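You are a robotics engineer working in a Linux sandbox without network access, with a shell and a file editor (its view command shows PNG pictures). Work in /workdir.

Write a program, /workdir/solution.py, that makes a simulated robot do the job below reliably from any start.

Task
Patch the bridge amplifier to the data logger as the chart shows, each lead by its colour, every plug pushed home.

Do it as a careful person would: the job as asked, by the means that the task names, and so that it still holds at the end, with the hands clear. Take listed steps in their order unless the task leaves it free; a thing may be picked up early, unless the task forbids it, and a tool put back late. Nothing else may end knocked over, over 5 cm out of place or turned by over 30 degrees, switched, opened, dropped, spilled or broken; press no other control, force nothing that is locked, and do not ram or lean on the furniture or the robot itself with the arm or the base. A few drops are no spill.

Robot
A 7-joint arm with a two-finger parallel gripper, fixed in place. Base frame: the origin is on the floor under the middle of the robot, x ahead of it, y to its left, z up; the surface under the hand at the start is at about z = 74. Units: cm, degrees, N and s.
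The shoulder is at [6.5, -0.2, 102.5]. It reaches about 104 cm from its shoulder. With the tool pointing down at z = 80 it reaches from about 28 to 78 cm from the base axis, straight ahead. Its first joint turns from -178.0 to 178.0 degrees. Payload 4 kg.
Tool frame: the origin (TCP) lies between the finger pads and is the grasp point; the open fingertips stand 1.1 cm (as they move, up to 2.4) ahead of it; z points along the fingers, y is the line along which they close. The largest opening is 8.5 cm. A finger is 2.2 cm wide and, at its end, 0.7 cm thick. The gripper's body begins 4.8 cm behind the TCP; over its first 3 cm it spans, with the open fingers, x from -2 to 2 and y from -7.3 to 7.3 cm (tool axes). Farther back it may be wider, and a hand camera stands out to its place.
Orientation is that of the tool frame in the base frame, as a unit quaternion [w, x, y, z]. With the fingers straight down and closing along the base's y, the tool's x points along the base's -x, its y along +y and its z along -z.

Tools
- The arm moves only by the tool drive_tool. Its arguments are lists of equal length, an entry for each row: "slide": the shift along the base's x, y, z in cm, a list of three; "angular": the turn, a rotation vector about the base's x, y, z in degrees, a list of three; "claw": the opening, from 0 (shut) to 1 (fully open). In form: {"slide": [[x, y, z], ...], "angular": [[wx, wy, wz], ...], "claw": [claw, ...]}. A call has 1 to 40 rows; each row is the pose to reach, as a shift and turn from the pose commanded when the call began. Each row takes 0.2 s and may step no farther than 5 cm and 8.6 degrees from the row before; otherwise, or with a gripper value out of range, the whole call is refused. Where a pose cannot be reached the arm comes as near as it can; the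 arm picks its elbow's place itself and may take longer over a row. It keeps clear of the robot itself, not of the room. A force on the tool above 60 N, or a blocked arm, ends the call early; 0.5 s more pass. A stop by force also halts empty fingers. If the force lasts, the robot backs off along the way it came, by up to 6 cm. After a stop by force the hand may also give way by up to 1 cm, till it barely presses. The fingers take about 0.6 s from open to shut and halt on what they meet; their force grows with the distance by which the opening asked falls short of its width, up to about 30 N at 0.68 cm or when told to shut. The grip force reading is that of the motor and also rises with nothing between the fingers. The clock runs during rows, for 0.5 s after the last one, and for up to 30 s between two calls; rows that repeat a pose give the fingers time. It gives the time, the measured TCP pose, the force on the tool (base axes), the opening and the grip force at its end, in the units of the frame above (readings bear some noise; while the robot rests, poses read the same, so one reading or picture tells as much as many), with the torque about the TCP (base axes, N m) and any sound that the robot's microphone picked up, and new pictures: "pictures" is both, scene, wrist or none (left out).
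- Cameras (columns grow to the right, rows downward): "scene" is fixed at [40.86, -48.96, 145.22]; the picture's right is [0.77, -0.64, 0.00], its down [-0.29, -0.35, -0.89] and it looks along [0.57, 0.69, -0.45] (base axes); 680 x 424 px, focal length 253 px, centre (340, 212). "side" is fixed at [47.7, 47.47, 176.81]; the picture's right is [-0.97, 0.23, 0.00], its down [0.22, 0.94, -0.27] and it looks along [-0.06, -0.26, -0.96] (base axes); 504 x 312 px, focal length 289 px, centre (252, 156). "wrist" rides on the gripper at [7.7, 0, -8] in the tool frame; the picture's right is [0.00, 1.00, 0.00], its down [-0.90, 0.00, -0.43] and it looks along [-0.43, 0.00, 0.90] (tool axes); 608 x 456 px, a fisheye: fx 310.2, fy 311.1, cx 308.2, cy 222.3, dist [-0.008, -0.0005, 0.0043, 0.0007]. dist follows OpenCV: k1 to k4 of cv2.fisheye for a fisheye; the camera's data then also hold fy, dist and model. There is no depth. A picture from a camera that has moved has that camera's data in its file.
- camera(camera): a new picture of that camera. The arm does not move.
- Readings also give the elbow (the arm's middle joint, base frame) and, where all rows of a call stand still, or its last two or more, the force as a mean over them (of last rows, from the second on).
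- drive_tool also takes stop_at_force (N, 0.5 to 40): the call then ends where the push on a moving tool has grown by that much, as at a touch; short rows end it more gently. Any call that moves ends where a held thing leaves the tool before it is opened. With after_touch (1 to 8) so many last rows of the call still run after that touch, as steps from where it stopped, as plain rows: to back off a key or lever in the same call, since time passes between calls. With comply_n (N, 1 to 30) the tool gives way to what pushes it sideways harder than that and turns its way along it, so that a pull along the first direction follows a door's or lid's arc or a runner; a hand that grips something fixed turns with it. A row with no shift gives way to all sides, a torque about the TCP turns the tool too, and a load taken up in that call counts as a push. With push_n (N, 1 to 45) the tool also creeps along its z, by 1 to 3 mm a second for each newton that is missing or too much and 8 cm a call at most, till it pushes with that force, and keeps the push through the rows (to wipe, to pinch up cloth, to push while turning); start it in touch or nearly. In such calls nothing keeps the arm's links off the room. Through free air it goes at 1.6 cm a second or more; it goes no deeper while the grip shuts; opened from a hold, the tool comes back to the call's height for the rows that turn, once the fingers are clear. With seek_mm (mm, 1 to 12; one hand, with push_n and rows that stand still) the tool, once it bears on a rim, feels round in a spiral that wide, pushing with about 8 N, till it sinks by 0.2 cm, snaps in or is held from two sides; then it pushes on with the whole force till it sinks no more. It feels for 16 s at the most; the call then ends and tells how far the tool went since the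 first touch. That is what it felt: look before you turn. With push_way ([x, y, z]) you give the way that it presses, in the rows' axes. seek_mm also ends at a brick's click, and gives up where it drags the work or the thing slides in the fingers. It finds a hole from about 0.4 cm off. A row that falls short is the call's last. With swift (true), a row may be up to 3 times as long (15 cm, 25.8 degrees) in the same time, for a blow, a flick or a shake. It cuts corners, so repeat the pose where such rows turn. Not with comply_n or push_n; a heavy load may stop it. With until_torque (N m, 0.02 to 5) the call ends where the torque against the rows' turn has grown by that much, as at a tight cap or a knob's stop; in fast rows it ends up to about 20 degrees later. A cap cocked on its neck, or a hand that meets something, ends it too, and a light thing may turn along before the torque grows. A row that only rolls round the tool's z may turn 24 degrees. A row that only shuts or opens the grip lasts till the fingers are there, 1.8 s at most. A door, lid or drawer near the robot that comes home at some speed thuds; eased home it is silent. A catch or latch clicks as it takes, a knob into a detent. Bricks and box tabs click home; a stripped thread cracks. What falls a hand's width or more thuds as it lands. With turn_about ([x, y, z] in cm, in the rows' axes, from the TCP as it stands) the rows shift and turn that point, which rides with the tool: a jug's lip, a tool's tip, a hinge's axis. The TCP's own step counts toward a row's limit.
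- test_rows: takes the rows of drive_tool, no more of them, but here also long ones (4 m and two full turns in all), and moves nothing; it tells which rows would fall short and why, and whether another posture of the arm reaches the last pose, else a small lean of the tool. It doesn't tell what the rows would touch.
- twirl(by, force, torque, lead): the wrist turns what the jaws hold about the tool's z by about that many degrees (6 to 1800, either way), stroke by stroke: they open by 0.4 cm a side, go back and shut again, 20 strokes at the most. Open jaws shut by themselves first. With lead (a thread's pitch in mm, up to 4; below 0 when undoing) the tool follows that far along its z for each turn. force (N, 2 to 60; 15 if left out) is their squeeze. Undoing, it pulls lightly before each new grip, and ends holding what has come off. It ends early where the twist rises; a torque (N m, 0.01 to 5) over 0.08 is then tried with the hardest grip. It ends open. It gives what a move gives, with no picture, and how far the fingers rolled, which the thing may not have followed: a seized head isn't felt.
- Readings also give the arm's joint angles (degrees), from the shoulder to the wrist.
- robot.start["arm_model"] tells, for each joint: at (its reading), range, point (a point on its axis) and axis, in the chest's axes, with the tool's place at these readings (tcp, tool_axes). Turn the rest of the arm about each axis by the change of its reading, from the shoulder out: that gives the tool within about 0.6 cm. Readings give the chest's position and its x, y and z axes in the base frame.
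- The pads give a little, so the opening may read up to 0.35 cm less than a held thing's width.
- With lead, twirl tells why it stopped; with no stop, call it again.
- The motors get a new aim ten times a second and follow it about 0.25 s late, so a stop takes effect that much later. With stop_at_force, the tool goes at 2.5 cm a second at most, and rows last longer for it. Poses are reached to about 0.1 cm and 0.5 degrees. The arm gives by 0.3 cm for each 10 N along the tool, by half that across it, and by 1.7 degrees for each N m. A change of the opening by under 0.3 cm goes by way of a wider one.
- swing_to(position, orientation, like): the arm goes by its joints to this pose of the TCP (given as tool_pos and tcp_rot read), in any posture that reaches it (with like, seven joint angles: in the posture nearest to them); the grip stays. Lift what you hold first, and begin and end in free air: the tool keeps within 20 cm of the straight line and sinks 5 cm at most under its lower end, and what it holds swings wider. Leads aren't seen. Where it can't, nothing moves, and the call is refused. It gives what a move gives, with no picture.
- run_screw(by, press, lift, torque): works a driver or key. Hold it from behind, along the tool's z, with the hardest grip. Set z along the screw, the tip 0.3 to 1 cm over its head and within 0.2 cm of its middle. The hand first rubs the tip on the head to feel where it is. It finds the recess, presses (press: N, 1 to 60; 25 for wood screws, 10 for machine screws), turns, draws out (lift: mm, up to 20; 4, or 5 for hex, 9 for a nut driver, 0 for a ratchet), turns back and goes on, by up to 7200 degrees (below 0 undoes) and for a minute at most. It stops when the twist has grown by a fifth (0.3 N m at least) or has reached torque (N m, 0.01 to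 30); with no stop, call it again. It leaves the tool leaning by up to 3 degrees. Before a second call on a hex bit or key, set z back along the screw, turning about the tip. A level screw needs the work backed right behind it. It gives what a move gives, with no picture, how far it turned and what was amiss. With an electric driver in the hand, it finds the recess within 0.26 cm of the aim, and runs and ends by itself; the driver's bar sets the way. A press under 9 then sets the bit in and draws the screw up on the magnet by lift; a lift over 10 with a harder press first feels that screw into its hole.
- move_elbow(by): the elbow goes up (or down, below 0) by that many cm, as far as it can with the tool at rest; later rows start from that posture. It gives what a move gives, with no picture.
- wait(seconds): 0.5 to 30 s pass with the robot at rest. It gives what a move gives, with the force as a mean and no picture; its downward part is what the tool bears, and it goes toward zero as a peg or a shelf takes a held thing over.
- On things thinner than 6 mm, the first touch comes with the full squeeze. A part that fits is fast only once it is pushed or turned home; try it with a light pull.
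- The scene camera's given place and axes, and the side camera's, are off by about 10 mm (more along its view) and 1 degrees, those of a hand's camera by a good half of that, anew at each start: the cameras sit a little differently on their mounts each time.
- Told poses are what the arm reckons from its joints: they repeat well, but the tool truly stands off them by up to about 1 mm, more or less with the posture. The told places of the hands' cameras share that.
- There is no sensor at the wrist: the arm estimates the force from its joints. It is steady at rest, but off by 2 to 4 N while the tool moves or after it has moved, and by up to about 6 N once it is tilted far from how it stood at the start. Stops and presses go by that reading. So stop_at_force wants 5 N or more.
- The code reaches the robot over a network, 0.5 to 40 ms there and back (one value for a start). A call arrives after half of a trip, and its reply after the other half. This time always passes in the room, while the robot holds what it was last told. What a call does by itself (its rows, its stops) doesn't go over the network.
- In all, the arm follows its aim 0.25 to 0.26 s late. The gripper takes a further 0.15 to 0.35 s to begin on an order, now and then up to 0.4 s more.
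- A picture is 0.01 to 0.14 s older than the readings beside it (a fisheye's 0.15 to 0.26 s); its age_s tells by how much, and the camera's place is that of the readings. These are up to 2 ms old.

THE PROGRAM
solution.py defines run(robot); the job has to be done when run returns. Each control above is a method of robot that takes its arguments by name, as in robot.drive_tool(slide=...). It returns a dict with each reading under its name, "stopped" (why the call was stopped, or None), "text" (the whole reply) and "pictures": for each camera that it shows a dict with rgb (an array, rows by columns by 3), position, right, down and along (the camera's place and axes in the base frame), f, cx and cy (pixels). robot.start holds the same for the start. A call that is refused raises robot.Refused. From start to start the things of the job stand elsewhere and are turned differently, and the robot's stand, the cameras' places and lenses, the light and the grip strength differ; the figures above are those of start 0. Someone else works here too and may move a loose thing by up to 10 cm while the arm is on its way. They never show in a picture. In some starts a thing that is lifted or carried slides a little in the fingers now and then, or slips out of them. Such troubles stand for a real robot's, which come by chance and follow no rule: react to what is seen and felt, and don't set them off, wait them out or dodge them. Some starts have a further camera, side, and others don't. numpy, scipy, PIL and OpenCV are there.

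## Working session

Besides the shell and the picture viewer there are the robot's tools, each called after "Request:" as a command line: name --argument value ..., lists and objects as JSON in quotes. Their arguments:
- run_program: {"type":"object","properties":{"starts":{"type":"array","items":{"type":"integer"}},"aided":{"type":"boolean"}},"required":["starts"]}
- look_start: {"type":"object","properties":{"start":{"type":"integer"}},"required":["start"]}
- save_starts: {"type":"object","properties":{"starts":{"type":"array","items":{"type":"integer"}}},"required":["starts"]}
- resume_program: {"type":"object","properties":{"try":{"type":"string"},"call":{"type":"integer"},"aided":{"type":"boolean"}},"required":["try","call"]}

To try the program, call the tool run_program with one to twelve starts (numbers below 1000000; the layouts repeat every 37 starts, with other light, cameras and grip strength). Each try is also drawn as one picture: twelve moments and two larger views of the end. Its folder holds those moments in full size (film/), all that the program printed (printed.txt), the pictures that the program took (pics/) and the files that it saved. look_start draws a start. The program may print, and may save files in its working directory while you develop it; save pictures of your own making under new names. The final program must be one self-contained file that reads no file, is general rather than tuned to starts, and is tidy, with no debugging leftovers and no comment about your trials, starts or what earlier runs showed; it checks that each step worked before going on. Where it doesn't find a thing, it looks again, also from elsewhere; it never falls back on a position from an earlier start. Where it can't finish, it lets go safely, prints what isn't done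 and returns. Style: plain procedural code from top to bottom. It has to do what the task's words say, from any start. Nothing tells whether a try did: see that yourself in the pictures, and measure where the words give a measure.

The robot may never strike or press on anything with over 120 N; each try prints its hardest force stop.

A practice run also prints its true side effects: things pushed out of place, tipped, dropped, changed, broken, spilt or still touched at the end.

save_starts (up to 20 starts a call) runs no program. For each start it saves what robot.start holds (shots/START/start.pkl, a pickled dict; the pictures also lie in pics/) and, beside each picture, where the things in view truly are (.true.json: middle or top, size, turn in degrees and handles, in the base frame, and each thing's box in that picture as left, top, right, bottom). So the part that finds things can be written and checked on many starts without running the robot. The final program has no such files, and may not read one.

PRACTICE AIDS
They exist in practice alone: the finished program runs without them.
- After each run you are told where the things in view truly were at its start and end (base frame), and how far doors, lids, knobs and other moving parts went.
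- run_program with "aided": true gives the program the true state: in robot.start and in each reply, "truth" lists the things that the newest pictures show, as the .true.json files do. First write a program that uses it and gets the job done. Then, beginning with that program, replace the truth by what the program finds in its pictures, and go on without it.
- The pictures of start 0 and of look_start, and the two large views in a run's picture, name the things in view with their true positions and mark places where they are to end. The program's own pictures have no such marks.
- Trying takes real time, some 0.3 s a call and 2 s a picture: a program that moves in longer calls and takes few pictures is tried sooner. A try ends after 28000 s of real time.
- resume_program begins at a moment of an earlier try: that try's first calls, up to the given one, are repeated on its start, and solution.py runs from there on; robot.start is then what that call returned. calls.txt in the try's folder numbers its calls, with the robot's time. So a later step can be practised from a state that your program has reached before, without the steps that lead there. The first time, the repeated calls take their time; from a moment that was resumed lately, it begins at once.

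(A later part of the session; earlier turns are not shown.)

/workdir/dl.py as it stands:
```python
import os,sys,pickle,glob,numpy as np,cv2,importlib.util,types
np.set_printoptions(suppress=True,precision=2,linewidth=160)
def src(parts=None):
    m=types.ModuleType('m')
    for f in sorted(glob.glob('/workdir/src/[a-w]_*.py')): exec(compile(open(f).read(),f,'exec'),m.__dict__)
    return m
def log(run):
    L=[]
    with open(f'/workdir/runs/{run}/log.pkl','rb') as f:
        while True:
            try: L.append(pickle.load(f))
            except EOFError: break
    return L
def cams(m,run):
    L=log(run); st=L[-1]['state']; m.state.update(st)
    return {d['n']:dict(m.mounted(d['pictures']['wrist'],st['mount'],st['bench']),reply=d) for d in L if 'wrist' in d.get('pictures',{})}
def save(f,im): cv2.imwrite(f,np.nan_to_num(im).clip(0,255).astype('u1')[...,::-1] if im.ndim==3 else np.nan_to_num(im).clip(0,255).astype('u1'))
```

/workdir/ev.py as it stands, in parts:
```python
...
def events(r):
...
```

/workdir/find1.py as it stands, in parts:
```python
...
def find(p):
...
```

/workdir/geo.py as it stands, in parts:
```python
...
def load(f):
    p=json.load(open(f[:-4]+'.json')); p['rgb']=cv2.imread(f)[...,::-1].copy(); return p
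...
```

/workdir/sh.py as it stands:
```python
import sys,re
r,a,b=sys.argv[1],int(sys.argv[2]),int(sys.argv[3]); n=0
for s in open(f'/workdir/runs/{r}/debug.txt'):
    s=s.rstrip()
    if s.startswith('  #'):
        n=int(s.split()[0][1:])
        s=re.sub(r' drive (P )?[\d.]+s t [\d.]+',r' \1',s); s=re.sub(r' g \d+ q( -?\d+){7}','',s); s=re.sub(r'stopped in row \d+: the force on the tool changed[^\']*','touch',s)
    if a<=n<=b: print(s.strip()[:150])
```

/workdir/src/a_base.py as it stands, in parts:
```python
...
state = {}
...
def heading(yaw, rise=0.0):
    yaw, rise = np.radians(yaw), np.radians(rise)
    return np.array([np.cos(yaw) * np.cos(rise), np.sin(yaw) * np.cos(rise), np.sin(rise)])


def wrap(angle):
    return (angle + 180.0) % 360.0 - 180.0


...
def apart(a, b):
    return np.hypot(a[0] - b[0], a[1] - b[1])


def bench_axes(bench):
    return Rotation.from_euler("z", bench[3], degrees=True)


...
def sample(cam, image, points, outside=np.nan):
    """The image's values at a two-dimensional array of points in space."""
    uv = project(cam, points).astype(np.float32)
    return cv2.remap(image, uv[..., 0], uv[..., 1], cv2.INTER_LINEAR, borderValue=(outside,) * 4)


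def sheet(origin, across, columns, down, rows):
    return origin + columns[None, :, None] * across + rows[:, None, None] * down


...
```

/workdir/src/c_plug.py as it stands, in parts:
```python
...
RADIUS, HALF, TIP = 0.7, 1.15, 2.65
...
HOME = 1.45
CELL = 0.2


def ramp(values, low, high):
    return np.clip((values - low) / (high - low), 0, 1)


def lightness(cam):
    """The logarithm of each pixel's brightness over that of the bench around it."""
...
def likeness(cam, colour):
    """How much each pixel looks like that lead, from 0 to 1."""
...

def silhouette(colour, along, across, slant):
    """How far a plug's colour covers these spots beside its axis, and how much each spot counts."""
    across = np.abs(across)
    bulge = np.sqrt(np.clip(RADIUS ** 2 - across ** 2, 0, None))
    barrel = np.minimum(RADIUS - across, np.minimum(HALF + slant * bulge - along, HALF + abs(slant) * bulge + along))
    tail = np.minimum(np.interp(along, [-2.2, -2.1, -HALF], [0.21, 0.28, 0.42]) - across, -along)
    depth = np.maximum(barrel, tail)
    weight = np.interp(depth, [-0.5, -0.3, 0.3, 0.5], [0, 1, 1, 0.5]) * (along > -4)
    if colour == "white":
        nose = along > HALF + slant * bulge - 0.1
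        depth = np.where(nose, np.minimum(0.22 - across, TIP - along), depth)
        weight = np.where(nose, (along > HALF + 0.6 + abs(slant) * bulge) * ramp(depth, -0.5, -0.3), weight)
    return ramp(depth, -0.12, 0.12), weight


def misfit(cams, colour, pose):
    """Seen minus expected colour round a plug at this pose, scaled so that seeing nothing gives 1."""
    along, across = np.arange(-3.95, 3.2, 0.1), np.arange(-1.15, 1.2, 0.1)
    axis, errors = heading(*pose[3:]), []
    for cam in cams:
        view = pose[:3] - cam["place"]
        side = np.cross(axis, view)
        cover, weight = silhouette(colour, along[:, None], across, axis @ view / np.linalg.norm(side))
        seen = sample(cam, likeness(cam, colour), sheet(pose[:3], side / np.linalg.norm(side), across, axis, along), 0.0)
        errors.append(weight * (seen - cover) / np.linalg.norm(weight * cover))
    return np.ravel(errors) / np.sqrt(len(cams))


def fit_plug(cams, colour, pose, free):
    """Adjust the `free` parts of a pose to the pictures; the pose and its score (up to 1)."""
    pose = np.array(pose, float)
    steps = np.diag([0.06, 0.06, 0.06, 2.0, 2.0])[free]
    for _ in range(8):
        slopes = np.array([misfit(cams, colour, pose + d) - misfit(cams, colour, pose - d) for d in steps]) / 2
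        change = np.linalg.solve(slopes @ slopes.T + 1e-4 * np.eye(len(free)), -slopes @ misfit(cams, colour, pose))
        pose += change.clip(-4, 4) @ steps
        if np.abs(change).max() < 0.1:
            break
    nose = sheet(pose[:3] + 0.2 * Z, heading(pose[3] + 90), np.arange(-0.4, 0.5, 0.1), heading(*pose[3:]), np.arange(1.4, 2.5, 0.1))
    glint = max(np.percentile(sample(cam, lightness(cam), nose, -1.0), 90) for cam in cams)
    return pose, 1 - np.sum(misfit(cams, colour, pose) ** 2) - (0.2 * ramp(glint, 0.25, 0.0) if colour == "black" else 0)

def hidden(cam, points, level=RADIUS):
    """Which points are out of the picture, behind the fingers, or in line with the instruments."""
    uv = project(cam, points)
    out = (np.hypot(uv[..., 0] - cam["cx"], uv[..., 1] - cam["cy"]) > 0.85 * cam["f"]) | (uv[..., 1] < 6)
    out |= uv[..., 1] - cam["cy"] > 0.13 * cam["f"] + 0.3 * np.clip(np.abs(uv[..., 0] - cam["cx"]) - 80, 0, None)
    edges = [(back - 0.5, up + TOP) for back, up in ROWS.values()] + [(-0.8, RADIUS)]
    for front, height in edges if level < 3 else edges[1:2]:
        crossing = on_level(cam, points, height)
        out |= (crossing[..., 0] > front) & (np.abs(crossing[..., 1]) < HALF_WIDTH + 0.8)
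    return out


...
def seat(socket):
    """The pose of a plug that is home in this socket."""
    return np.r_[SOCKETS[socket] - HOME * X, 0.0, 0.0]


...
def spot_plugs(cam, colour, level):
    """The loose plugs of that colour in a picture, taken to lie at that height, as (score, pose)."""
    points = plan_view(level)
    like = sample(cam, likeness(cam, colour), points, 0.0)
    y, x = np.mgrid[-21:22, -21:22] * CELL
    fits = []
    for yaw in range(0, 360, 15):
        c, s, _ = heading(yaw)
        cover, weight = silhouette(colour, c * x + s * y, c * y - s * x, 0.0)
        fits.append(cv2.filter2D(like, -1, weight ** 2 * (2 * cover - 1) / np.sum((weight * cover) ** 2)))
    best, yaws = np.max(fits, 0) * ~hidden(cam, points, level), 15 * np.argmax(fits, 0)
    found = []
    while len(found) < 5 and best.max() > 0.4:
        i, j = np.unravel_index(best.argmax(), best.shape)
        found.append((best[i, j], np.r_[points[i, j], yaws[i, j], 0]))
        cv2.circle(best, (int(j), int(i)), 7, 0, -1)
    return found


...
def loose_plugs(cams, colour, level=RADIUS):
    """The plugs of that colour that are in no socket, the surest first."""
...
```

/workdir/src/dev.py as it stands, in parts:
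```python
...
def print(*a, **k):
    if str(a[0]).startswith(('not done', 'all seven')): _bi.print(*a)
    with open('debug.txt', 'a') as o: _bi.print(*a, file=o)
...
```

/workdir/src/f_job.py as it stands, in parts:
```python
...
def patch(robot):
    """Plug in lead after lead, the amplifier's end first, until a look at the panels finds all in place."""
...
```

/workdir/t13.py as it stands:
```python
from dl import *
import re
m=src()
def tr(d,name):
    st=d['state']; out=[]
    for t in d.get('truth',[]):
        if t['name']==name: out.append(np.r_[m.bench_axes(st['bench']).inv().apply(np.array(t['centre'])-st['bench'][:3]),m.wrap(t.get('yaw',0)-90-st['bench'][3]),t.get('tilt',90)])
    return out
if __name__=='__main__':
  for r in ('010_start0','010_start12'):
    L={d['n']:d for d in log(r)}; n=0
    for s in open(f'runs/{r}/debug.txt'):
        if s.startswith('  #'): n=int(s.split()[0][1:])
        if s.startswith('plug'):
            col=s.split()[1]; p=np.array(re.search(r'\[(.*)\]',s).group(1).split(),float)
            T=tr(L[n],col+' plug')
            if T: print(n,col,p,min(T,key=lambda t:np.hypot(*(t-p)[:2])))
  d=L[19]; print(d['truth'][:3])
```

View /workdir/v/a.png

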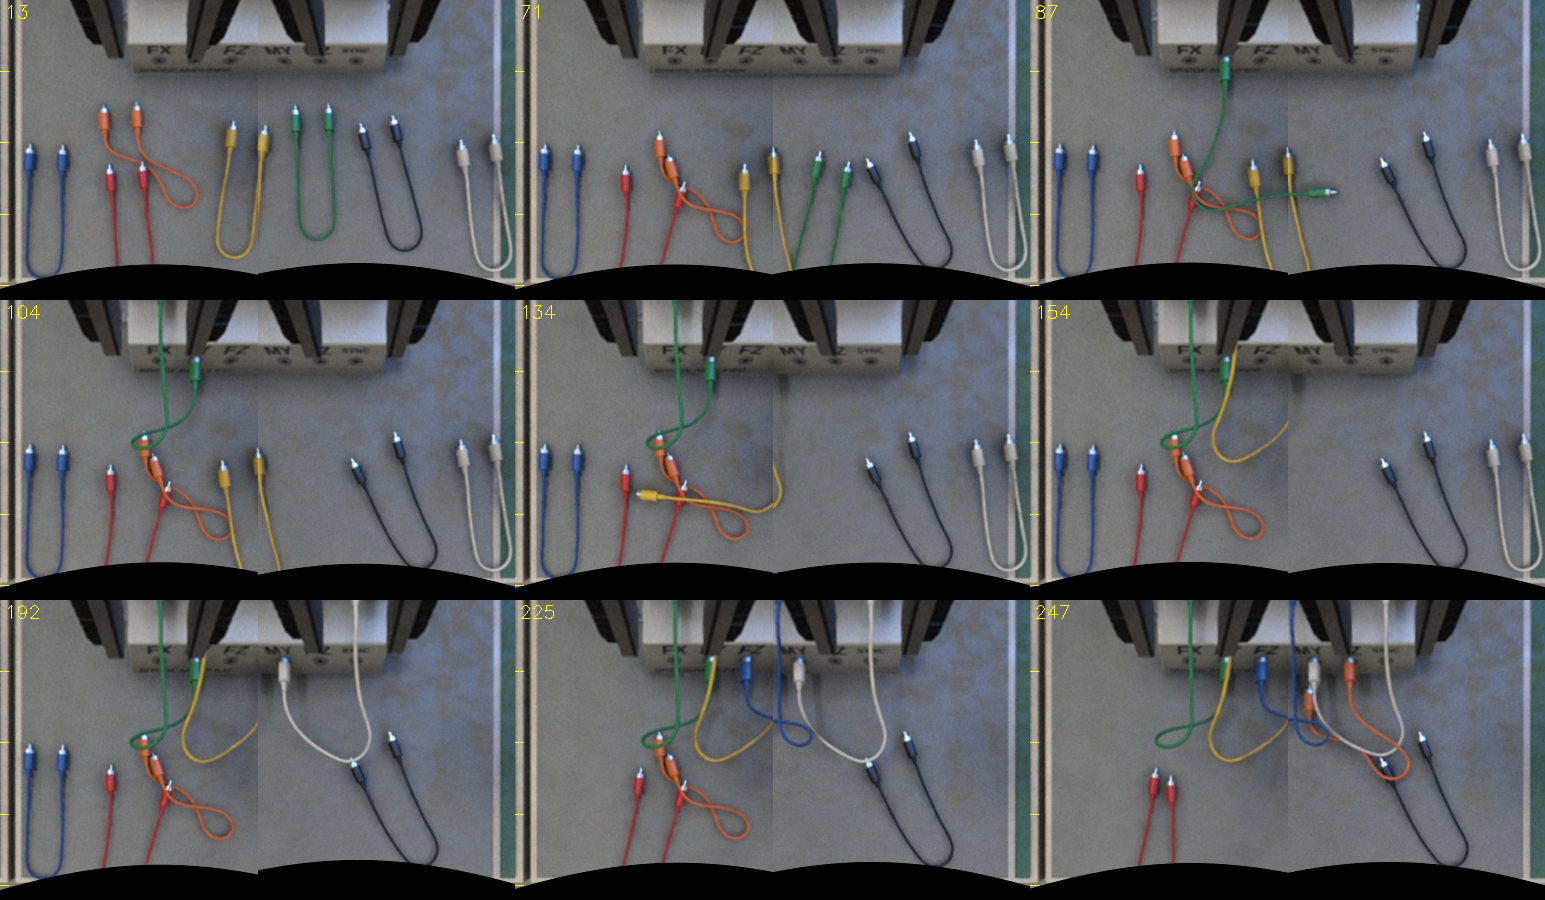

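```bash
cd /workdir; cat > bt.py <<'E'
import sys,re,glob,numpy as np
from ev import events
n=0
for r in sorted(sum([glob.glob(f'runs/{k}_*') for k in sys.argv[1].split(',')],[])):
    E=events(r[5:])
    for a,b in zip(E,E[1:]):
        ma=re.match(r'#(\d+) job (\w+) A(\d) (.*)',a); mb=re.match(r'#(\d+) job (\w+) L(\d) ?(.*)',b)
        if ma and mb and 'SNAP' in a and ma[2]==mb[2]:
            y0=(3-int(ma[3]))*4.59; n+=1
            P=re.findall(r'\((-?\d+),(-?\d+)(?:,z[\d.]+)?,(-?\d+)\)',ma[4]); Q=re.findall(r'\((-?\d+),(-?\d+)(?:,z[\d.]+)?,(-?\d+)\)',mb[4])
            if not Q or float(Q[0][0])>-11 and abs(float(Q[0][1]))<23: print(r[5:],ma[1],ma[2],'y0 %.0f'%y0,[tuple(map(int,p)) for p in P],'->',[tuple(map(int,p)) for p in Q],b[b.find(')')+1:][:50])
print(n)
E
python bt.py 011,012; ls runs | cut -c1-3 | uniq -c | tail -5
```

```text
011_start1 262 black y0 -14 [(-15, -7, -11), (-17, 2, 4)] -> [(-8, 1, 50)]  g-2.8/0:0.9 h h SNAP
011_start1 443 red y0 14 [(-18, -1, 52), (-11, -5, -18)] -> [(-1, 16, 77)]  g:NONE
011_start12 218 red y0 14 [(-15, 17, -24), (-14, 18, -35)] -> [(-3, 17, -7)]  g-3.4/0:2.56 H0.97/0.27
011_start18 105 red y0 14 [(-15, 15, -16), (-9, 21, 11)] -> [(-7, 20, 24)]  g-0.8/0:0.19 h h SNAP
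011_start18 370 yellow y0 0 [(-9, 0, -2), (-11, -6, -25)] -> [(-5, -7, -37)]  g-0.8/0:0.84 h h SNAP
011_start28 720 black y0 -14 [(-6, -11, -15)] -> [(-2, -3, 45)] 
012_start11 119 yellow y0 0 [(-11, -1, 7), (-13, 3, 4)] -> [(-6, 8, 32)]  g-2.8/0:0.48 h h SNAP
012_start11 152 orange y0 -9 [(-14, 7, -19)] -> [(-2, -6, 40)]  g-4.8/-24:4.77 H0/0.33 POP#178
012_start19 225 orange y0 -9 [(-14, 14, 33)] -> [(-5, -3, -167)]  g-0.8/-24:2.05
012_start19 395 black y0 -14 [(-13, -15, 25)] -> [(0, -22, -4)]  g-0.2/0:0.1
012_start19 694 blue y0 5 [(-15, -14, -180), (-9, -14, 58)] -> [(-9, -12, 38)]  g-0.2/0:0.1 h h m0.32 m0.93 SNAP
012_start19 819 yellow y0 0 [(-9, 6, -42), (-3, 3, 147)] -> [(0, -2, 2)]  gone
012_start20 142 orange y0 -9 [(-14, 6, 0), (-14, 8, -10)] -> [(-9, 6, 53)]  g1.5/0:0.84 a-0.05 h POP#169 a-0.05 h SNAP
012_start4 126 yellow y0 0 [(-17, -13, -11), (-18, -16, -3)] -> [(-6, -11, -36)]  POP#147 tow [-15.  18.   0.] h SNAP
012_start6 123 white y0 -5 [(2, -25, -32), (-1, -29, -32)] -> [(-10, -18, -41)]  g h h SNAP
012_start6 201 red y0 14 [(-2, 20, 9), (-3, 24, 8)] -> [(-6, 22, 24)]  g h h SNAP
012_start6 344 yellow y0 0 [(-14, -2, -16), (-14, 0, -31)] -> [(-3, 5, 4)]  POP#366 tow [-16.  17.   0.] POP#367 h m0.50 m0.6
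012_start6 421 orange y0 -9 [(-16, -2, 167), (-18, 6, 102)] -> [(-9, -3, 36)]  g-2.8/-12:0.92 a0.80 a0.90 h a0.85 h SNAP
012_start6 468 green y0 9 [(-13, -10, -110)] -> [(-10, -7, -115)]  g2.8/0:1.83
012_start8 323 red y0 14 [(-19, 14, -43), (-15, 15, -50)] -> [(-6, 7, -69)]  g-0.2/0:1.62 h POP#348 a1.10? h SNAP
012_start9 85 yellow y0 0 [(-14, 0, -10), (-13, -3, -1)] -> [(-3, -8, -11)]  g-0.8/0:0.1 a0.75 a0.75 h a0.75 h SNAP
123
      6 008
      8 009
      2 010
      6 011
     12 012
```

```bash
cd /workdir; python - <<'E'
from t13 import *
import json
L=log('012_start19'); seen={}
for d in L:
    st=d['state']
    if d['n']<9: continue
    for t in d.get('truth',[]):
        if t['name'] not in seen and 'plug' not in t['name'] and 'lead' not in t['name']:
            seen[t['name']]=1
            c=t.get('centre',t.get('top'))
            print(t['name'],m.bench_axes(st['bench']).inv().apply(np.array(c)-st['bench'][:3]).round(1),t.get('size'))
E
python sh.py 012_start19 424 428; python sh.py 012_start9 79 82;  python sh.py 012_start6 117 120; python sh.py 012_start4 436 442
```

```text
#424 P  pos -1.23 -12.85 18.98 ang -0.4 -0.0 0.1 F 0.5 0.8 -0.5 w 2.84
seen black 0.75 [ -0.52 -21.88   0.7   -3.49   0.  ] [ 0.4  -1.77] 0.75 0.78
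grips 98 [((-0.2, 0), 2.1, 0.1), ((-0.2, 0), 2.8, 0.13), ((-0.8, 0), 2.1, 0.17)]
#425  pos -0.79 -21.92 16.50 ang -3.6 -0.1 -0.0 F 0.9 -0.5 -1.4 w 2.12
#426  pos -0.66 -21.86 5.05 ang -3.5 -0.2 0.1 F -0.4 0.2 0.7 w 2.12
#427  pos -0.74 -22.07 3.74 ang -3.7 0.1 0.3 F -0.8 -2.9 0.0 w 2.12 ['touch']
#428  pos -0.65 -21.84 19.09 ang -3.1 0.3 -0.2 F 0.3 -0.4 -0.3 w 2.12
#79 P  pos -7.58 6.27 18.96 ang 0.2 0.3 0.1 F -1.1 -0.6 -0.1 w 2.76
seen yellow 0.93 [-13.28  -2.78   0.7   -1.43   0.  ] [ 0.66 -0.09] 0.93 0.93
seen yellow 0.93 [-13.46  -0.01   0.7   -9.98   0.  ] [0.69 0.36] 0.93 0.93
grips 594 [((-0.2, 0), 2.1, 0.08), ((-0.8, 0), 2.1, 0.13), ((0.5, 0), 2.1, 0.17)]
#80  pos -13.53 -2.82 16.48 ang -1.6 0.1 -0.3 F -0.3 0.5 0.5 w 2.12
#81  pos -13.49 -2.72 5.12 ang -1.6 -0.1 0.4 F -0.4 -0.4 1.1 w 2.12
#82  pos -13.48 -2.80 3.00 ang -1.6 0.0 0.4 F -2.7 0.4 1.6 w 2.12 ['touch']
#117 P  pos -8.67 -14.16 19.01 ang -0.1 -0.0 0.3 F 0.2 -0.6 0.7 w 2.84
seen green 0.98 [-14.28  -5.11   0.7   12.2    0.  ] [0.7  0.51] 0.98 0.98
seen green 0.97 [-15.73 -14.84   0.7   -7.64   0.  ] [ 0.65 -0.58] 0.97 0.97
grips 1322 [((-0.2, 0), 2.1, 0.11), ((-0.8, 0), 2.1, 0.16), ((0.5, 0), 2.1, 0.2)]
#118  pos -14.48 -5.12 16.48 ang 12.2 0.1 -0.1 F -0.9 -1.2 0.2 w 2.12
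#119  pos -14.50 -5.07 5.10 ang 12.2 -0.1 -0.1 F -0.1 -0.7 0.9 w 2.12
#120  pos -14.42 -5.21 3.01 ang 12.2 -0.1 -0.1 F -1.5 -2.6 1.7 w 2.12 ['touch']
#436 P  pos -2.86 -31.03 23.00 ang -0.0 9.9 -0.0 F -2.2 0.7 -0.3 w 2.80
job black ('logger', 5) []
#437  pos -1.66 -13.74 16.50 ang -0.1 -0.0 -0.0 F -1.5 0.2 -0.4 w 2.80
#438  pos -1.66 -13.88 7.78 ang 0.3 -0.0 -0.1 F -1.6 1.1 1.4 w 2.80
#439  pos -1.61 -13.80 5.36 ang 0.4 -0.0 0.0 F -1.0 -0.4 1.1 w 2.80
#440 P  pos -1.82 -14.11 6.49 ang 0.2 0.0 0.4 F -0.7 -2.5 1.2 w 0.32 ['stops so far: 1, the hardest at 60 N', 'stopped in row 3: the force on the tool
#441  pos -1.93 -14.18 6.43 ang 0.3 -0.1 0.4 F -1.0 0.5 -0.5 w 2.09 ['stops so far: 1, the hardest at 60 N']
#442  pos -1.95 -14.38 18.02 ang -0.2 -0.2 0.3 F -1.2 0.2 -1.3 w 2.09 ['stops so far: 1, the hardest at 60 N']
```

```bash
cd /workdir; mkdir -p old/src3; cp src/*.py old/src3/; cat > mk.py <<'E'
# survey cases with truth, one per (run, colour, change of the plugs' poses)
from t13 import *
out=[]; pics={}
for r in sorted(glob.glob('runs/011_*')+glob.glob('runs/012_*')):
    r=r[5:]; C=cams(m,r); L={d['n']:d for d in log(r)}
    S=[n for n,c in C.items() if abs(c['reply']['tool_pos'][2]-100)<.4 and n-1 in C and abs(C[n-1]['reply']['tool_pos'][2]-100)<.4]
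    last={}
    for n in S:
        st=L[n]['state']
        if 'white' not in st: continue
        for col in m.COLOURS:
            T=[]
            for k in (n-1,n):
                for t in tr(L[k],col+' plug'):
                    if all(np.linalg.norm((t-u)[:3])>.3 for u in T): T.append(t)
            nfill=list(st['filled'].values()).count(col)
            if nfill==2: continue
            if col in('orange','black'):
                t=[np.round(x['centre'],0).tolist() for k in (n-1,n) for x in L[k]['truth'] if x['name']==col+' lead']; key=str(t)+str(nfill)
            else: key=str(sorted(np.round(t[:2]).tolist() for t in T))
            if last.get(col)==key: continue
            last[col]=key
            for k in (n-1,n): pics[r,k]={a:b for a,b in C[k].items() if a!='reply'}
            out.append((r,n,col,T,dict(filled=dict(st['filled']),white=st['white'])))
    print(r,len(out),flush=True)
pickle.dump((out,pics),open('sv2.pkl','wb'))
print(L[20]['truth'][:40:6])
E
python mk.py | tail -3 | cut -c1-1200
```

```text
012_start8 651
012_start9 672
[{'name': 'red lead', 'centre': [20.0, 48.8, 74.3], 'corners': [[16.6, 43.5, 74.2], [27.4, 52.2, 74.7], [24.3, 55.6, 74.7], [14.4, 46.1, 74.2]], 'top_z': 74.7}, {'name': 'blue lead', 'centre': [13.4, 40.4, 74.4], 'corners': [[9.9, 35.2, 74.2], [20.9, 43.6, 74.7], [17.9, 47.1, 74.7], [7.6, 37.9, 74.2]], 'top_z': 74.8}, {'name': 'white lead', 'centre': [64.6, 9.9, 74.3], 'corners': [[61.5, 4.4, 74.2], [64.8, 3.7, 74.2], [68.6, 16.9, 74.7], [64.1, 18.0, 74.7]], 'top_z': 74.7}]
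```

```bash
cd /workdir; cat > ed.py <<'E'
# detector evaluation on sv2.pkl -> ed.pkl
from dl import *
import multiprocessing as mp, time
cv2.setNumThreads(1)
m=src(); cases,pics=pickle.load(open('sv2.pkl','rb'))
m.print=lambda *a,**k:None
def one(i):
    r,n,col,T,st=cases[i]; m.state.update(st,ghosts=[],raw=())
    cs=[dict(pics[r,k]) for k in (n-1,n)]
    return m.loose_plugs(cs,col)
def judge(R):
    miss=[];fp=[];tot=0
    for i,F in R.items():
        r,n,col,T,st=cases[i]
        if col in('orange','black'):
            k=2-list(st['filled'].values()).count(col); tot+=k
            if len(F)<k: miss.append((i,None))
            continue
        T=[t for t in T if all(np.linalg.norm((t[:3]-m.seat(s)[:3]))>1.5 for s in st['filled'])]
        for t in T:
            tot+=1
            if not any(m.apart(t,f)<1 and abs(m.wrap(t[3]-f[3]))<30 for f in F): miss.append((i,t))
        for f in F:
            if not any(m.apart(t,f)<1 and abs(m.wrap(t[3]-f[3]))<30 for t in T): fp.append((i,f))
    return miss,fp,tot
if __name__=='__main__':
    t=time.time(); idx=list(range(0,len(cases),int(sys.argv[1])))
    with mp.Pool(2) as p: R=dict(zip(idx,p.map(one,idx,4)))
    miss,fp,tot=judge(R); pickle.dump((R,miss,fp),open('ed.pkl','wb'))
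    print(tot,'miss',len(miss),'fp',len(fp),'%.0fs'%(time.time()-t))
    from collections import Counter
    print(Counter(cases[i][2] for i,_ in miss),Counter(cases[i][2] for i,_ in fp))
E
cat > edv.py <<'E'
from ed import *
R,miss,fp=pickle.load(open('ed.pkl','rb'))
items=[x for x in dict(miss=miss,fp=fp)[sys.argv[1]] if x[1] is not None][int(sys.argv[2]):int(sys.argv[3])]
out=[];cell=.08;Rr=5
for i,p in items:
    r,n,col,T,st=cases[i]; c=min((pics[r,k] for k in (n-1,n)),key=lambda c:abs(c['place'][1]-p[1]))
    im=m.sample(c,c['rgb'].astype('f4'),m.sheet(p[:3],-m.Y,np.arange(-Rr,Rr,cell),-m.X,np.arange(-Rr,Rr,cell)),0.)*120/np.median(c['rgb'][:200])
    im=im.clip(0,255).astype('u1'); h=m.heading(p[3]); o=np.array([Rr/cell]*2)
    cv2.circle(im,np.int32(o-3.6*h[1::-1]/cell),2,(255,0,255),-1)
    cv2.putText(im,f'{i} {col[:3]}',(2,10),0,.36,(255,255,0)); cv2.putText(im,'%.0f,%.0f,%.1f'%tuple(p[:3]),(2,121),0,.36,(255,255,0)); out.append(im)
n=12
while len(out)%n: out.append(out[0]*0)
save('v/a.png',np.vstack([np.hstack(out[i:i+n]) for i in range(0,len(out),n)]))
E
python ed.py 1; python edv.py miss 0 96; cp v/a.png v/b.png; python edv.py fp 0 60
```

```text
1186 miss 236 fp 142 156s
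Counter({'red': 69, 'yellow': 67, 'white': 54, 'blue': 31, 'black': 8, 'green': 4, 'orange': 3}) Counter({'yellow': 64, 'red': 39, 'white': 21, 'blue': 15, 'green': 3})
```

View /workdir/v/b.png

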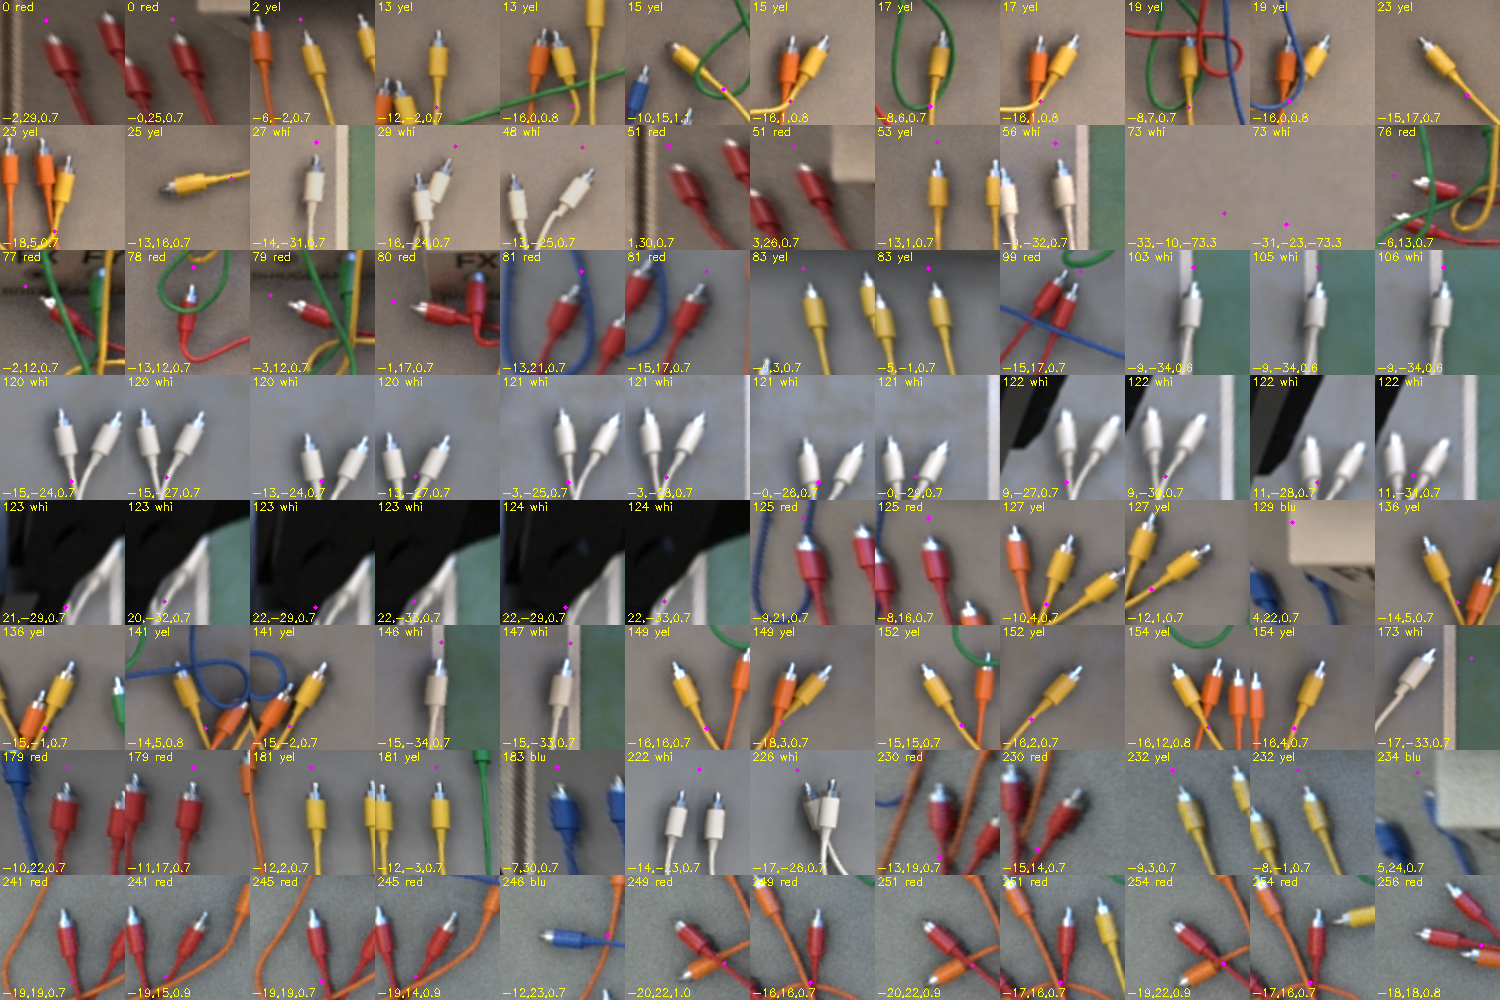

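View /workdir/v/a.png

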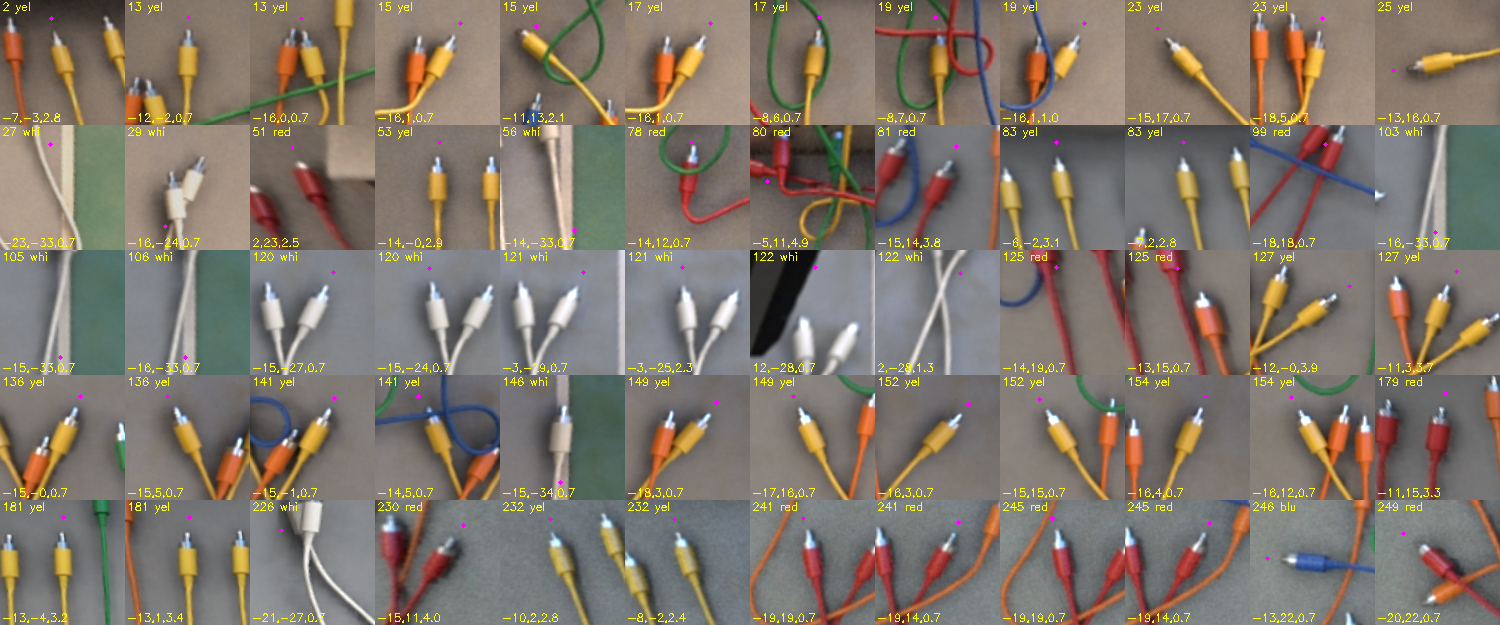

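```bash
cd /workdir; sed -i "s/abs(C\[n-1\]\['reply'\]\['tool_pos'\]\[2\]-100)<.4\]/abs(C[n-1]['reply']['tool_pos'][2]-100)<.4 and C[n]['place'][1]*C[n-1]['place'][1]<0]/" mk.py; python mk.py | tail -2 | head -1
sed -i 's/abs(m.wrap(t\[3\]-f\[3\]))<30/abs(m.wrap(2*(t[3]-f[3])))<60/g; s/T=\[t for t in T if all(/T=[t for t in T if -2<t[2] and t[0]<8 and all(/' ed.py
python ed.py 1; python edv.py miss 0 96; cp v/a.png v/b.png; python edv.py fp 0 60
```

```text
012_start9 672
1171 miss 82 fp 45 157s
Counter({'white': 29, 'red': 23, 'yellow': 13, 'black': 8, 'blue': 8, 'green': 1}) Counter({'white': 15, 'yellow': 11, 'red': 11, 'blue': 8})
```

View /workdir/v/b.png

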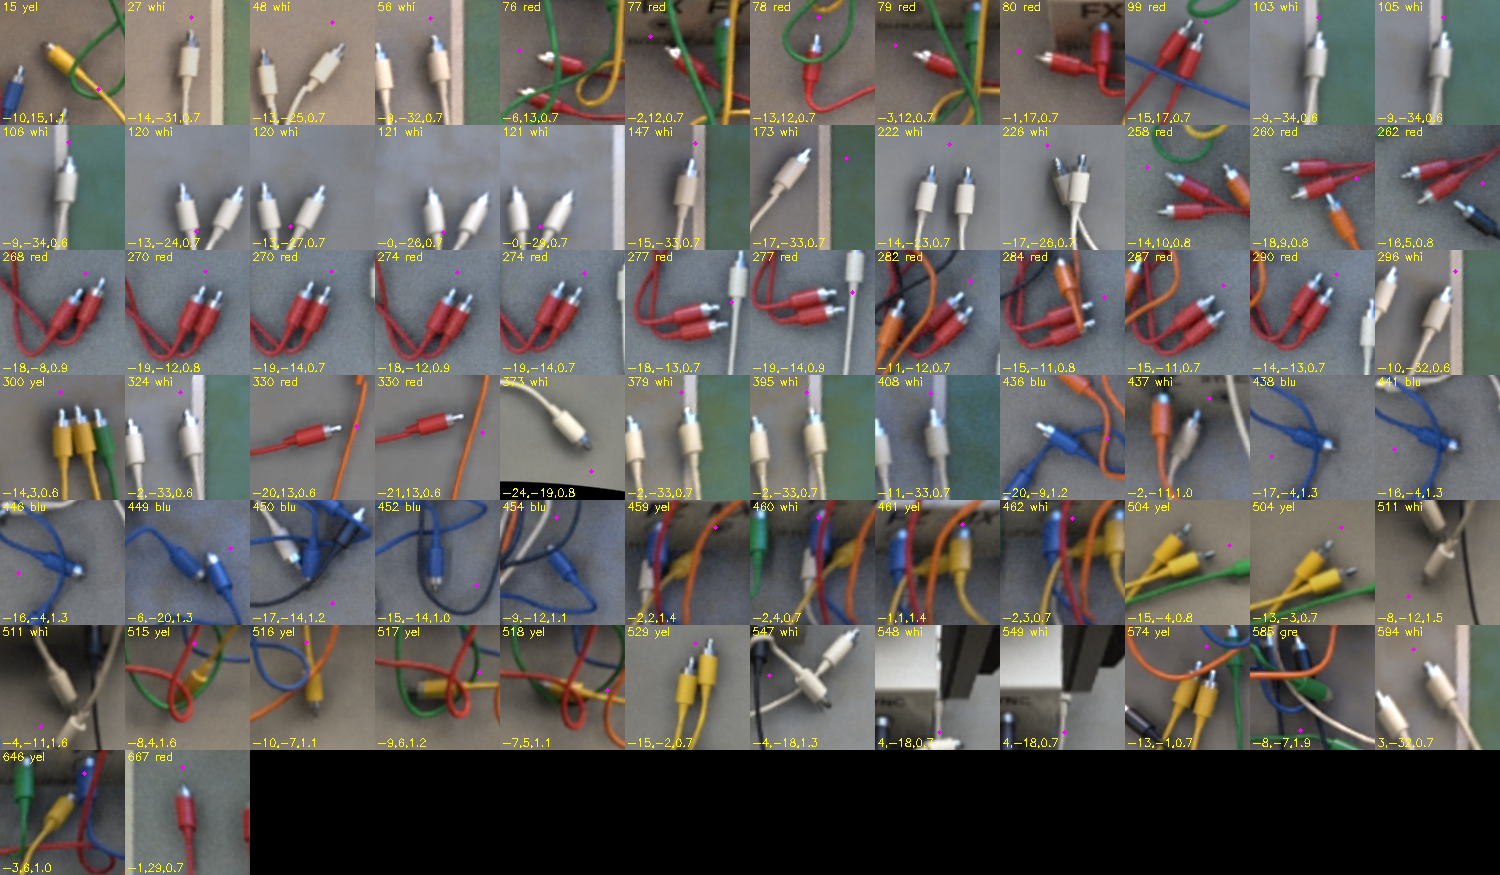

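View /workdir/v/a.png

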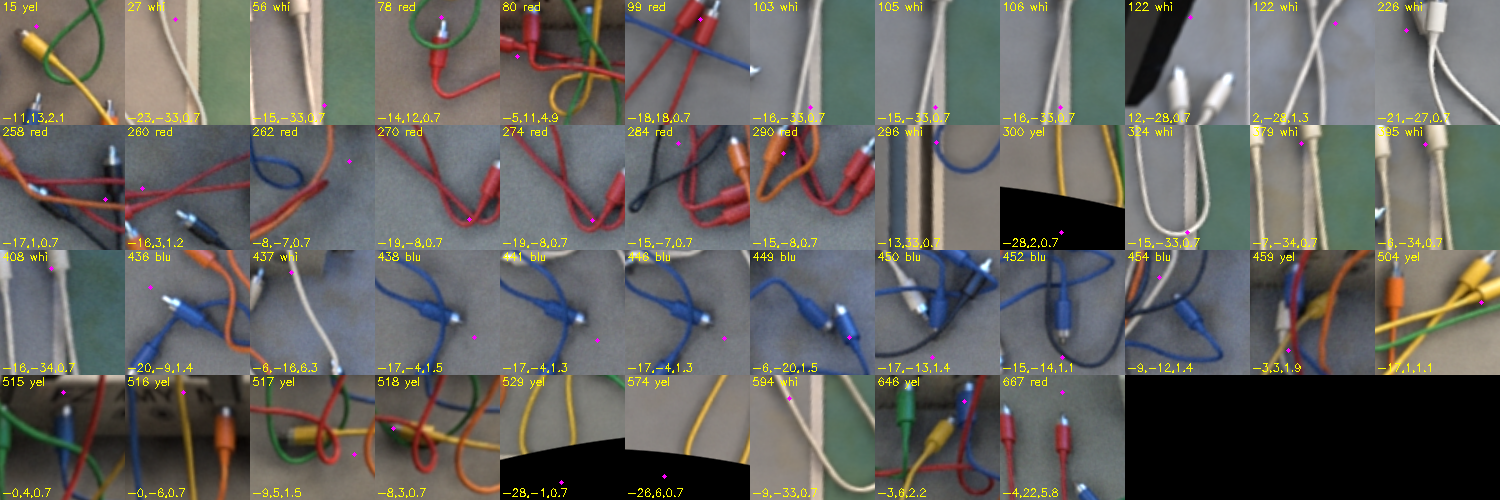

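```bash
cd /workdir; python - <<'E'
s=open('src/c_plug.py').read()
a=s.index('def silhouette'); b=s.index('def hidden')
s=s[:a]+'''def silhouette(colour, along, across, slant):
    """How far a plug's colour covers these spots, how much each counts, and which lie by its left and right flanks."""
    off = np.abs(across)
    bulge = np.sqrt(np.clip(RADIUS ** 2 - off ** 2, 0, None))
    barrel = np.minimum(RADIUS - off, np.minimum(HALF + slant * bulge - along, HALF + abs(slant) * bulge + along))
    tail = np.minimum(np.interp(along, [-2.2, -2.1, -HALF], [0.21, 0.28, 0.42]) - off, -along)
    depth = np.maximum(barrel, tail)
    weight = np.interp(depth, [-0.5, -0.3, 0.3, 0.5], [0, 1, 1, 0.5]) * (along > -4)
    nose = along > HALF + slant * bulge - 0.1
    if colour == "white":
        depth = np.where(nose, np.minimum(0.22 - off, TIP - along), depth)
        weight = np.where(nose, (along > HALF + 0.6 + abs(slant) * bulge) * ramp(depth, -0.5, -0.3), weight)
    elif colour != "black":
        weight = np.maximum(weight, nose * (off < 0.6) * (along < TIP))
    return ramp(depth, -0.12, 0.12), weight, [(depth < 0) & ~nose & (side * across > 0) for side in (1, -1)]


def misfit(cams, colour, pose, crowded=None):
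    """Seen minus expected colour round a plug, scaled so that seeing nothing gives 1; a `crowded` flank counts less."""
    along, across = np.arange(-3.95, 3.2, 0.1), np.arange(-1.15, 1.2, 0.1)
    axis, errors = heading(*pose[3:]), []
    for cam in cams:
        view = pose[:3] - cam["place"]
        side = np.cross(axis, view)
        cover, weight, flanks = silhouette(colour, along[:, None], across, axis @ view / np.linalg.norm(side))
        seen = sample(cam, likeness(cam, colour), sheet(pose[:3], side / np.linalg.norm(side), across, axis, along), 0.0)
        error = weight * (seen - cover) / np.linalg.norm(weight * cover)
        errors.append(error if crowded is None else error * np.where(flanks[crowded], CROWDED, 1))
    return np.ravel(errors) / np.sqrt(len(cams))


def nose_missing(cams, colour, pose):
    """From 0 to 1, how little there is of the sparkling metal that tells a plug from cables or shadows."""
    nose = sheet(pose[:3] + 0.2 * Z, heading(pose[3] + 90), np.arange(-0.4, 0.5, 0.1), heading(*pose[3:]), np.arange(1.0, 3.0, 0.1))
    patches = [sample(cam, lightness(cam), nose, -1.0) for cam in cams]
    state["nose"] = max(patch.std(0).mean() for patch in patches), max(np.percentile(patch[4:15], 90) for patch in patches)  #dev
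    if colour == "black":
        return ramp(max(np.percentile(patch[4:15], 90) for patch in patches), 0.25, 0.0)
    return ramp(max(patch.std(0).mean() for patch in patches), 0.12, 0.05)


def fit_plug(cams, colour, pose, free):
    """Adjust the `free` parts of a pose to the pictures; the pose and its score (up to 1)."""
    pose = np.array(pose, float)
    steps = np.diag([0.06, 0.06, 0.06, 2.0, 2.0])[free]
    for _ in range(8):
        crowded = min((0, 1), key=lambda flank: np.sum(misfit(cams, colour, pose, flank) ** 2))
        slopes = np.array([misfit(cams, colour, pose + d, crowded) - misfit(cams, colour, pose - d, crowded) for d in steps]) / 2
        change = np.linalg.solve(slopes @ slopes.T + 1e-4 * np.eye(len(free)), -slopes @ misfit(cams, colour, pose, crowded))
        pose += change.clip(-4, 4) @ steps
        if np.abs(change).max() < 0.1:
            break
    return pose, 1 - np.sum(misfit(cams, colour, pose, crowded) ** 2) - 0.25 * nose_missing(cams, colour, pose)


'''+s[b:]
s=s.replace('''        cover, weight = silhouette(colour, c * x + s * y, c * y - s * x, 0.0)
        fits.append(cv2.filter2D(like, -1, weight ** 2 * (2 * cover - 1) / np.sum((weight * cover) ** 2)))
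''','''        cover, weight, flanks = silhouette(colour, c * x + s * y, c * y - s * x, 0.0)
        pattern = weight ** 2 * (2 * cover - 1) / np.sum((weight * cover) ** 2)
        fits.append(np.maximum(*(cv2.filter2D(like, -1, pattern * np.where(flank, CROWDED ** 2, 1)) for flank in flanks)))
''')
s=s.replace('''CELL = 0.2
''','''CELL = 0.2
# How much of a misfit counts on the one flank where a plug may touch its twin.
CROWDED = 0.5
''')
s=s.replace("cv2.circle(best, (int(j), int(i)), 7, 0, -1)","cv2.circle(best, (int(j), int(i)), 6, 0, -1)")
open('src/c_plug.py','w').write(s)
E
python ed.py 1; python edv.py miss 0 96; cp v/a.png v/b.png; python edv.py fp 0 60
```

```text
1171 miss 52 fp 42 273s
Counter({'white': 28, 'blue': 9, 'red': 6, 'black': 4, 'yellow': 4, 'green': 1}) Counter({'white': 27, 'blue': 9, 'yellow': 4, 'red': 2})
```

```bash
cd /workdir; cat > edf.py <<'E'
from ed import *
R,miss,fp=pickle.load(open('ed.pkl','rb'))
def feat(i,p,fit=False):
    r,n,col,T,st=cases[i]; m.state.update(st,ghosts=[],raw=())
    cs=[dict(pics[r,k]) for k in (n-1,n)]; cs=[c for c in cs if not m.hidden(c,p[None,None,:3],p[2])] or cs
    p=np.r_[p[:4],0]
    q,s=max((m.fit_plug(cs,col,p+[0,0,0,t,0],[0,1,3]) for t in ((0,180) if fit else (0,))),key=lambda f:f[1])
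    nm=m.nose_missing(cs,col,q); return round(s+.25*nm,2),round(float(m.state['nose'][0]),2),round(float(m.state['nose'][1]),2)
W=lambda i:cases[i][2]=='white'
print('miss',[(i,*feat(i,p,True)) for i,p in miss if p is not None and W(i)])
print('fp',[(i,int(p[1]),*feat(i,p)) for i,p in fp if W(i)])
bad={(i,round(p[0],3)) for i,p in fp}
for col in m.COLOURS:
    F=np.array([feat(i,p) for i,P in list(R.items())[::2] if cases[i][2]==col for p in P if (i,round(p[0],3)) not in bad])
    print(col,len(F),np.percentile(F,[2,10,50],axis=0).T.round(2).tolist())
E
python edf.py | sed 's/np.float64//g;s/(\([-0-9.]*\))/\1/g'; python - <<'E'
import cv2,numpy as np
a,b=cv2.imread('/workdir/v/b.png'),cv2.imread('/workdir/v/a.png'); cv2.imwrite('/workdir/v/a.png',np.vstack([a,b]))
E
```

```text
miss [(40, 0.84, 0.1, 0.05), (48, 0.6, 0.13, 0.28), (56, 0.78, 0.17, 0.44), (103, 0.79, 0.27, 0.72), (105, 0.8, 0.27, 0.7), (106, 0.8, 0.27, 0.71), (115, 0.77, 0.18, 0.49), (120, 0.34, 0.14, 0.49), (120, 0.62, 0.05, 0.02), (121, 0.49, 0.17, 0.55), (121, 0.31, 0.12, 0.55), (146, 0.97, 0.21, 0.59), (173, 0.35, 0.14, 0.01), (222, 0.67, 0.07, 0.11), (226, 0.41, 0.12, 0.22), (296, 0.79, 0.14, 0.81), (324, 0.8, 0.17, 0.48), (373, 0.5, 0.13, -0.03), (379, 0.94, 0.2, 0.59), (395, 0.92, 0.19, 0.56), (408, 0.82, 0.17, 0.79), (437, 0.43, 0.25, 0.34), (460, 0.36, 0.38, -0.15), (462, 0.19, 0.32, -0.04), (511, 0.45, 0.17, -0.2), (511, 0.32, 0.22, -0.32), (548, 0.53, 0.11, 0.27), (549, 0.41, 0.09, 0.29)]
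fp [(40, -27, 0.8, 0.01, 0.22), (56, -33, 0.73, 0.1, 0.48), (73, 33, 0.61, 0.47, 0.38), (103, -27, 0.82, 0.01, 0.2), (105, -33, 0.68, 0.1, 0.47), (106, -27, 0.82, 0.01, 0.21), (115, -27, 0.82, 0.01, 0.2), (122, -28, 0.9, 0.55, 0.18), (122, -31, 0.87, 0.19, 0.4), (123, -31, 0.84, 0.19, 0.32), (123, -28, 0.67, 0.44, 0.18), (124, -31, 0.86, 0.17, 0.3), (124, -28, 0.64, 0.43, 0.2), (146, -33, 0.71, 0.1, 0.42), (226, 33, 0.57, 0.2, 0.38), (296, -32, 0.72, 0.18, 0.33), (324, -33, 0.76, 0.21, 0.68), (379, -33, 0.73, 0.14, 0.45), (395, -33, 0.7, 0.11, 0.46), (408, -33, 0.73, 0.09, 0.44), (437, 33, 0.61, 0.47, 0.38), (460, 33, 0.6, 0.46, 0.38), (462, 33, 0.59, 0.47, 0.38), (511, -32, 0.74, 0.09, 0.25), (512, 33, 0.31, 0.46, 0.32), (548, -31, 0.86, 0.19, 0.39), (549, -31, 0.86, 0.2, 0.42)]
red 105 [[0.64, 0.76, 0.94], [0.12, 0.15, 0.19], [0.34, 0.4, 0.59]]
orange 94 [[0.62, 0.73, 0.91], [0.1, 0.12, 0.19], [0.02, 0.34, 0.59]]
yellow 81 [[0.57, 0.83, 0.94], [0.1, 0.13, 0.2], [-0.09, 0.31, 0.63]]
green 81 [[0.64, 0.87, 0.94], [0.13, 0.16, 0.22], [0.23, 0.33, 0.61]]
blue 43 [[0.81, 0.81, 0.94], [0.11, 0.12, 0.19], [0.16, 0.31, 0.5]]
white 134 [[0.67, 0.79, 0.89], [0.09, 0.1, 0.18], [0.03, 0.11, 0.46]]
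black 26 [[0.5, 0.68, 0.8], [0.1, 0.11, 0.3], [-0.21, 0.11, 0.55]]
```

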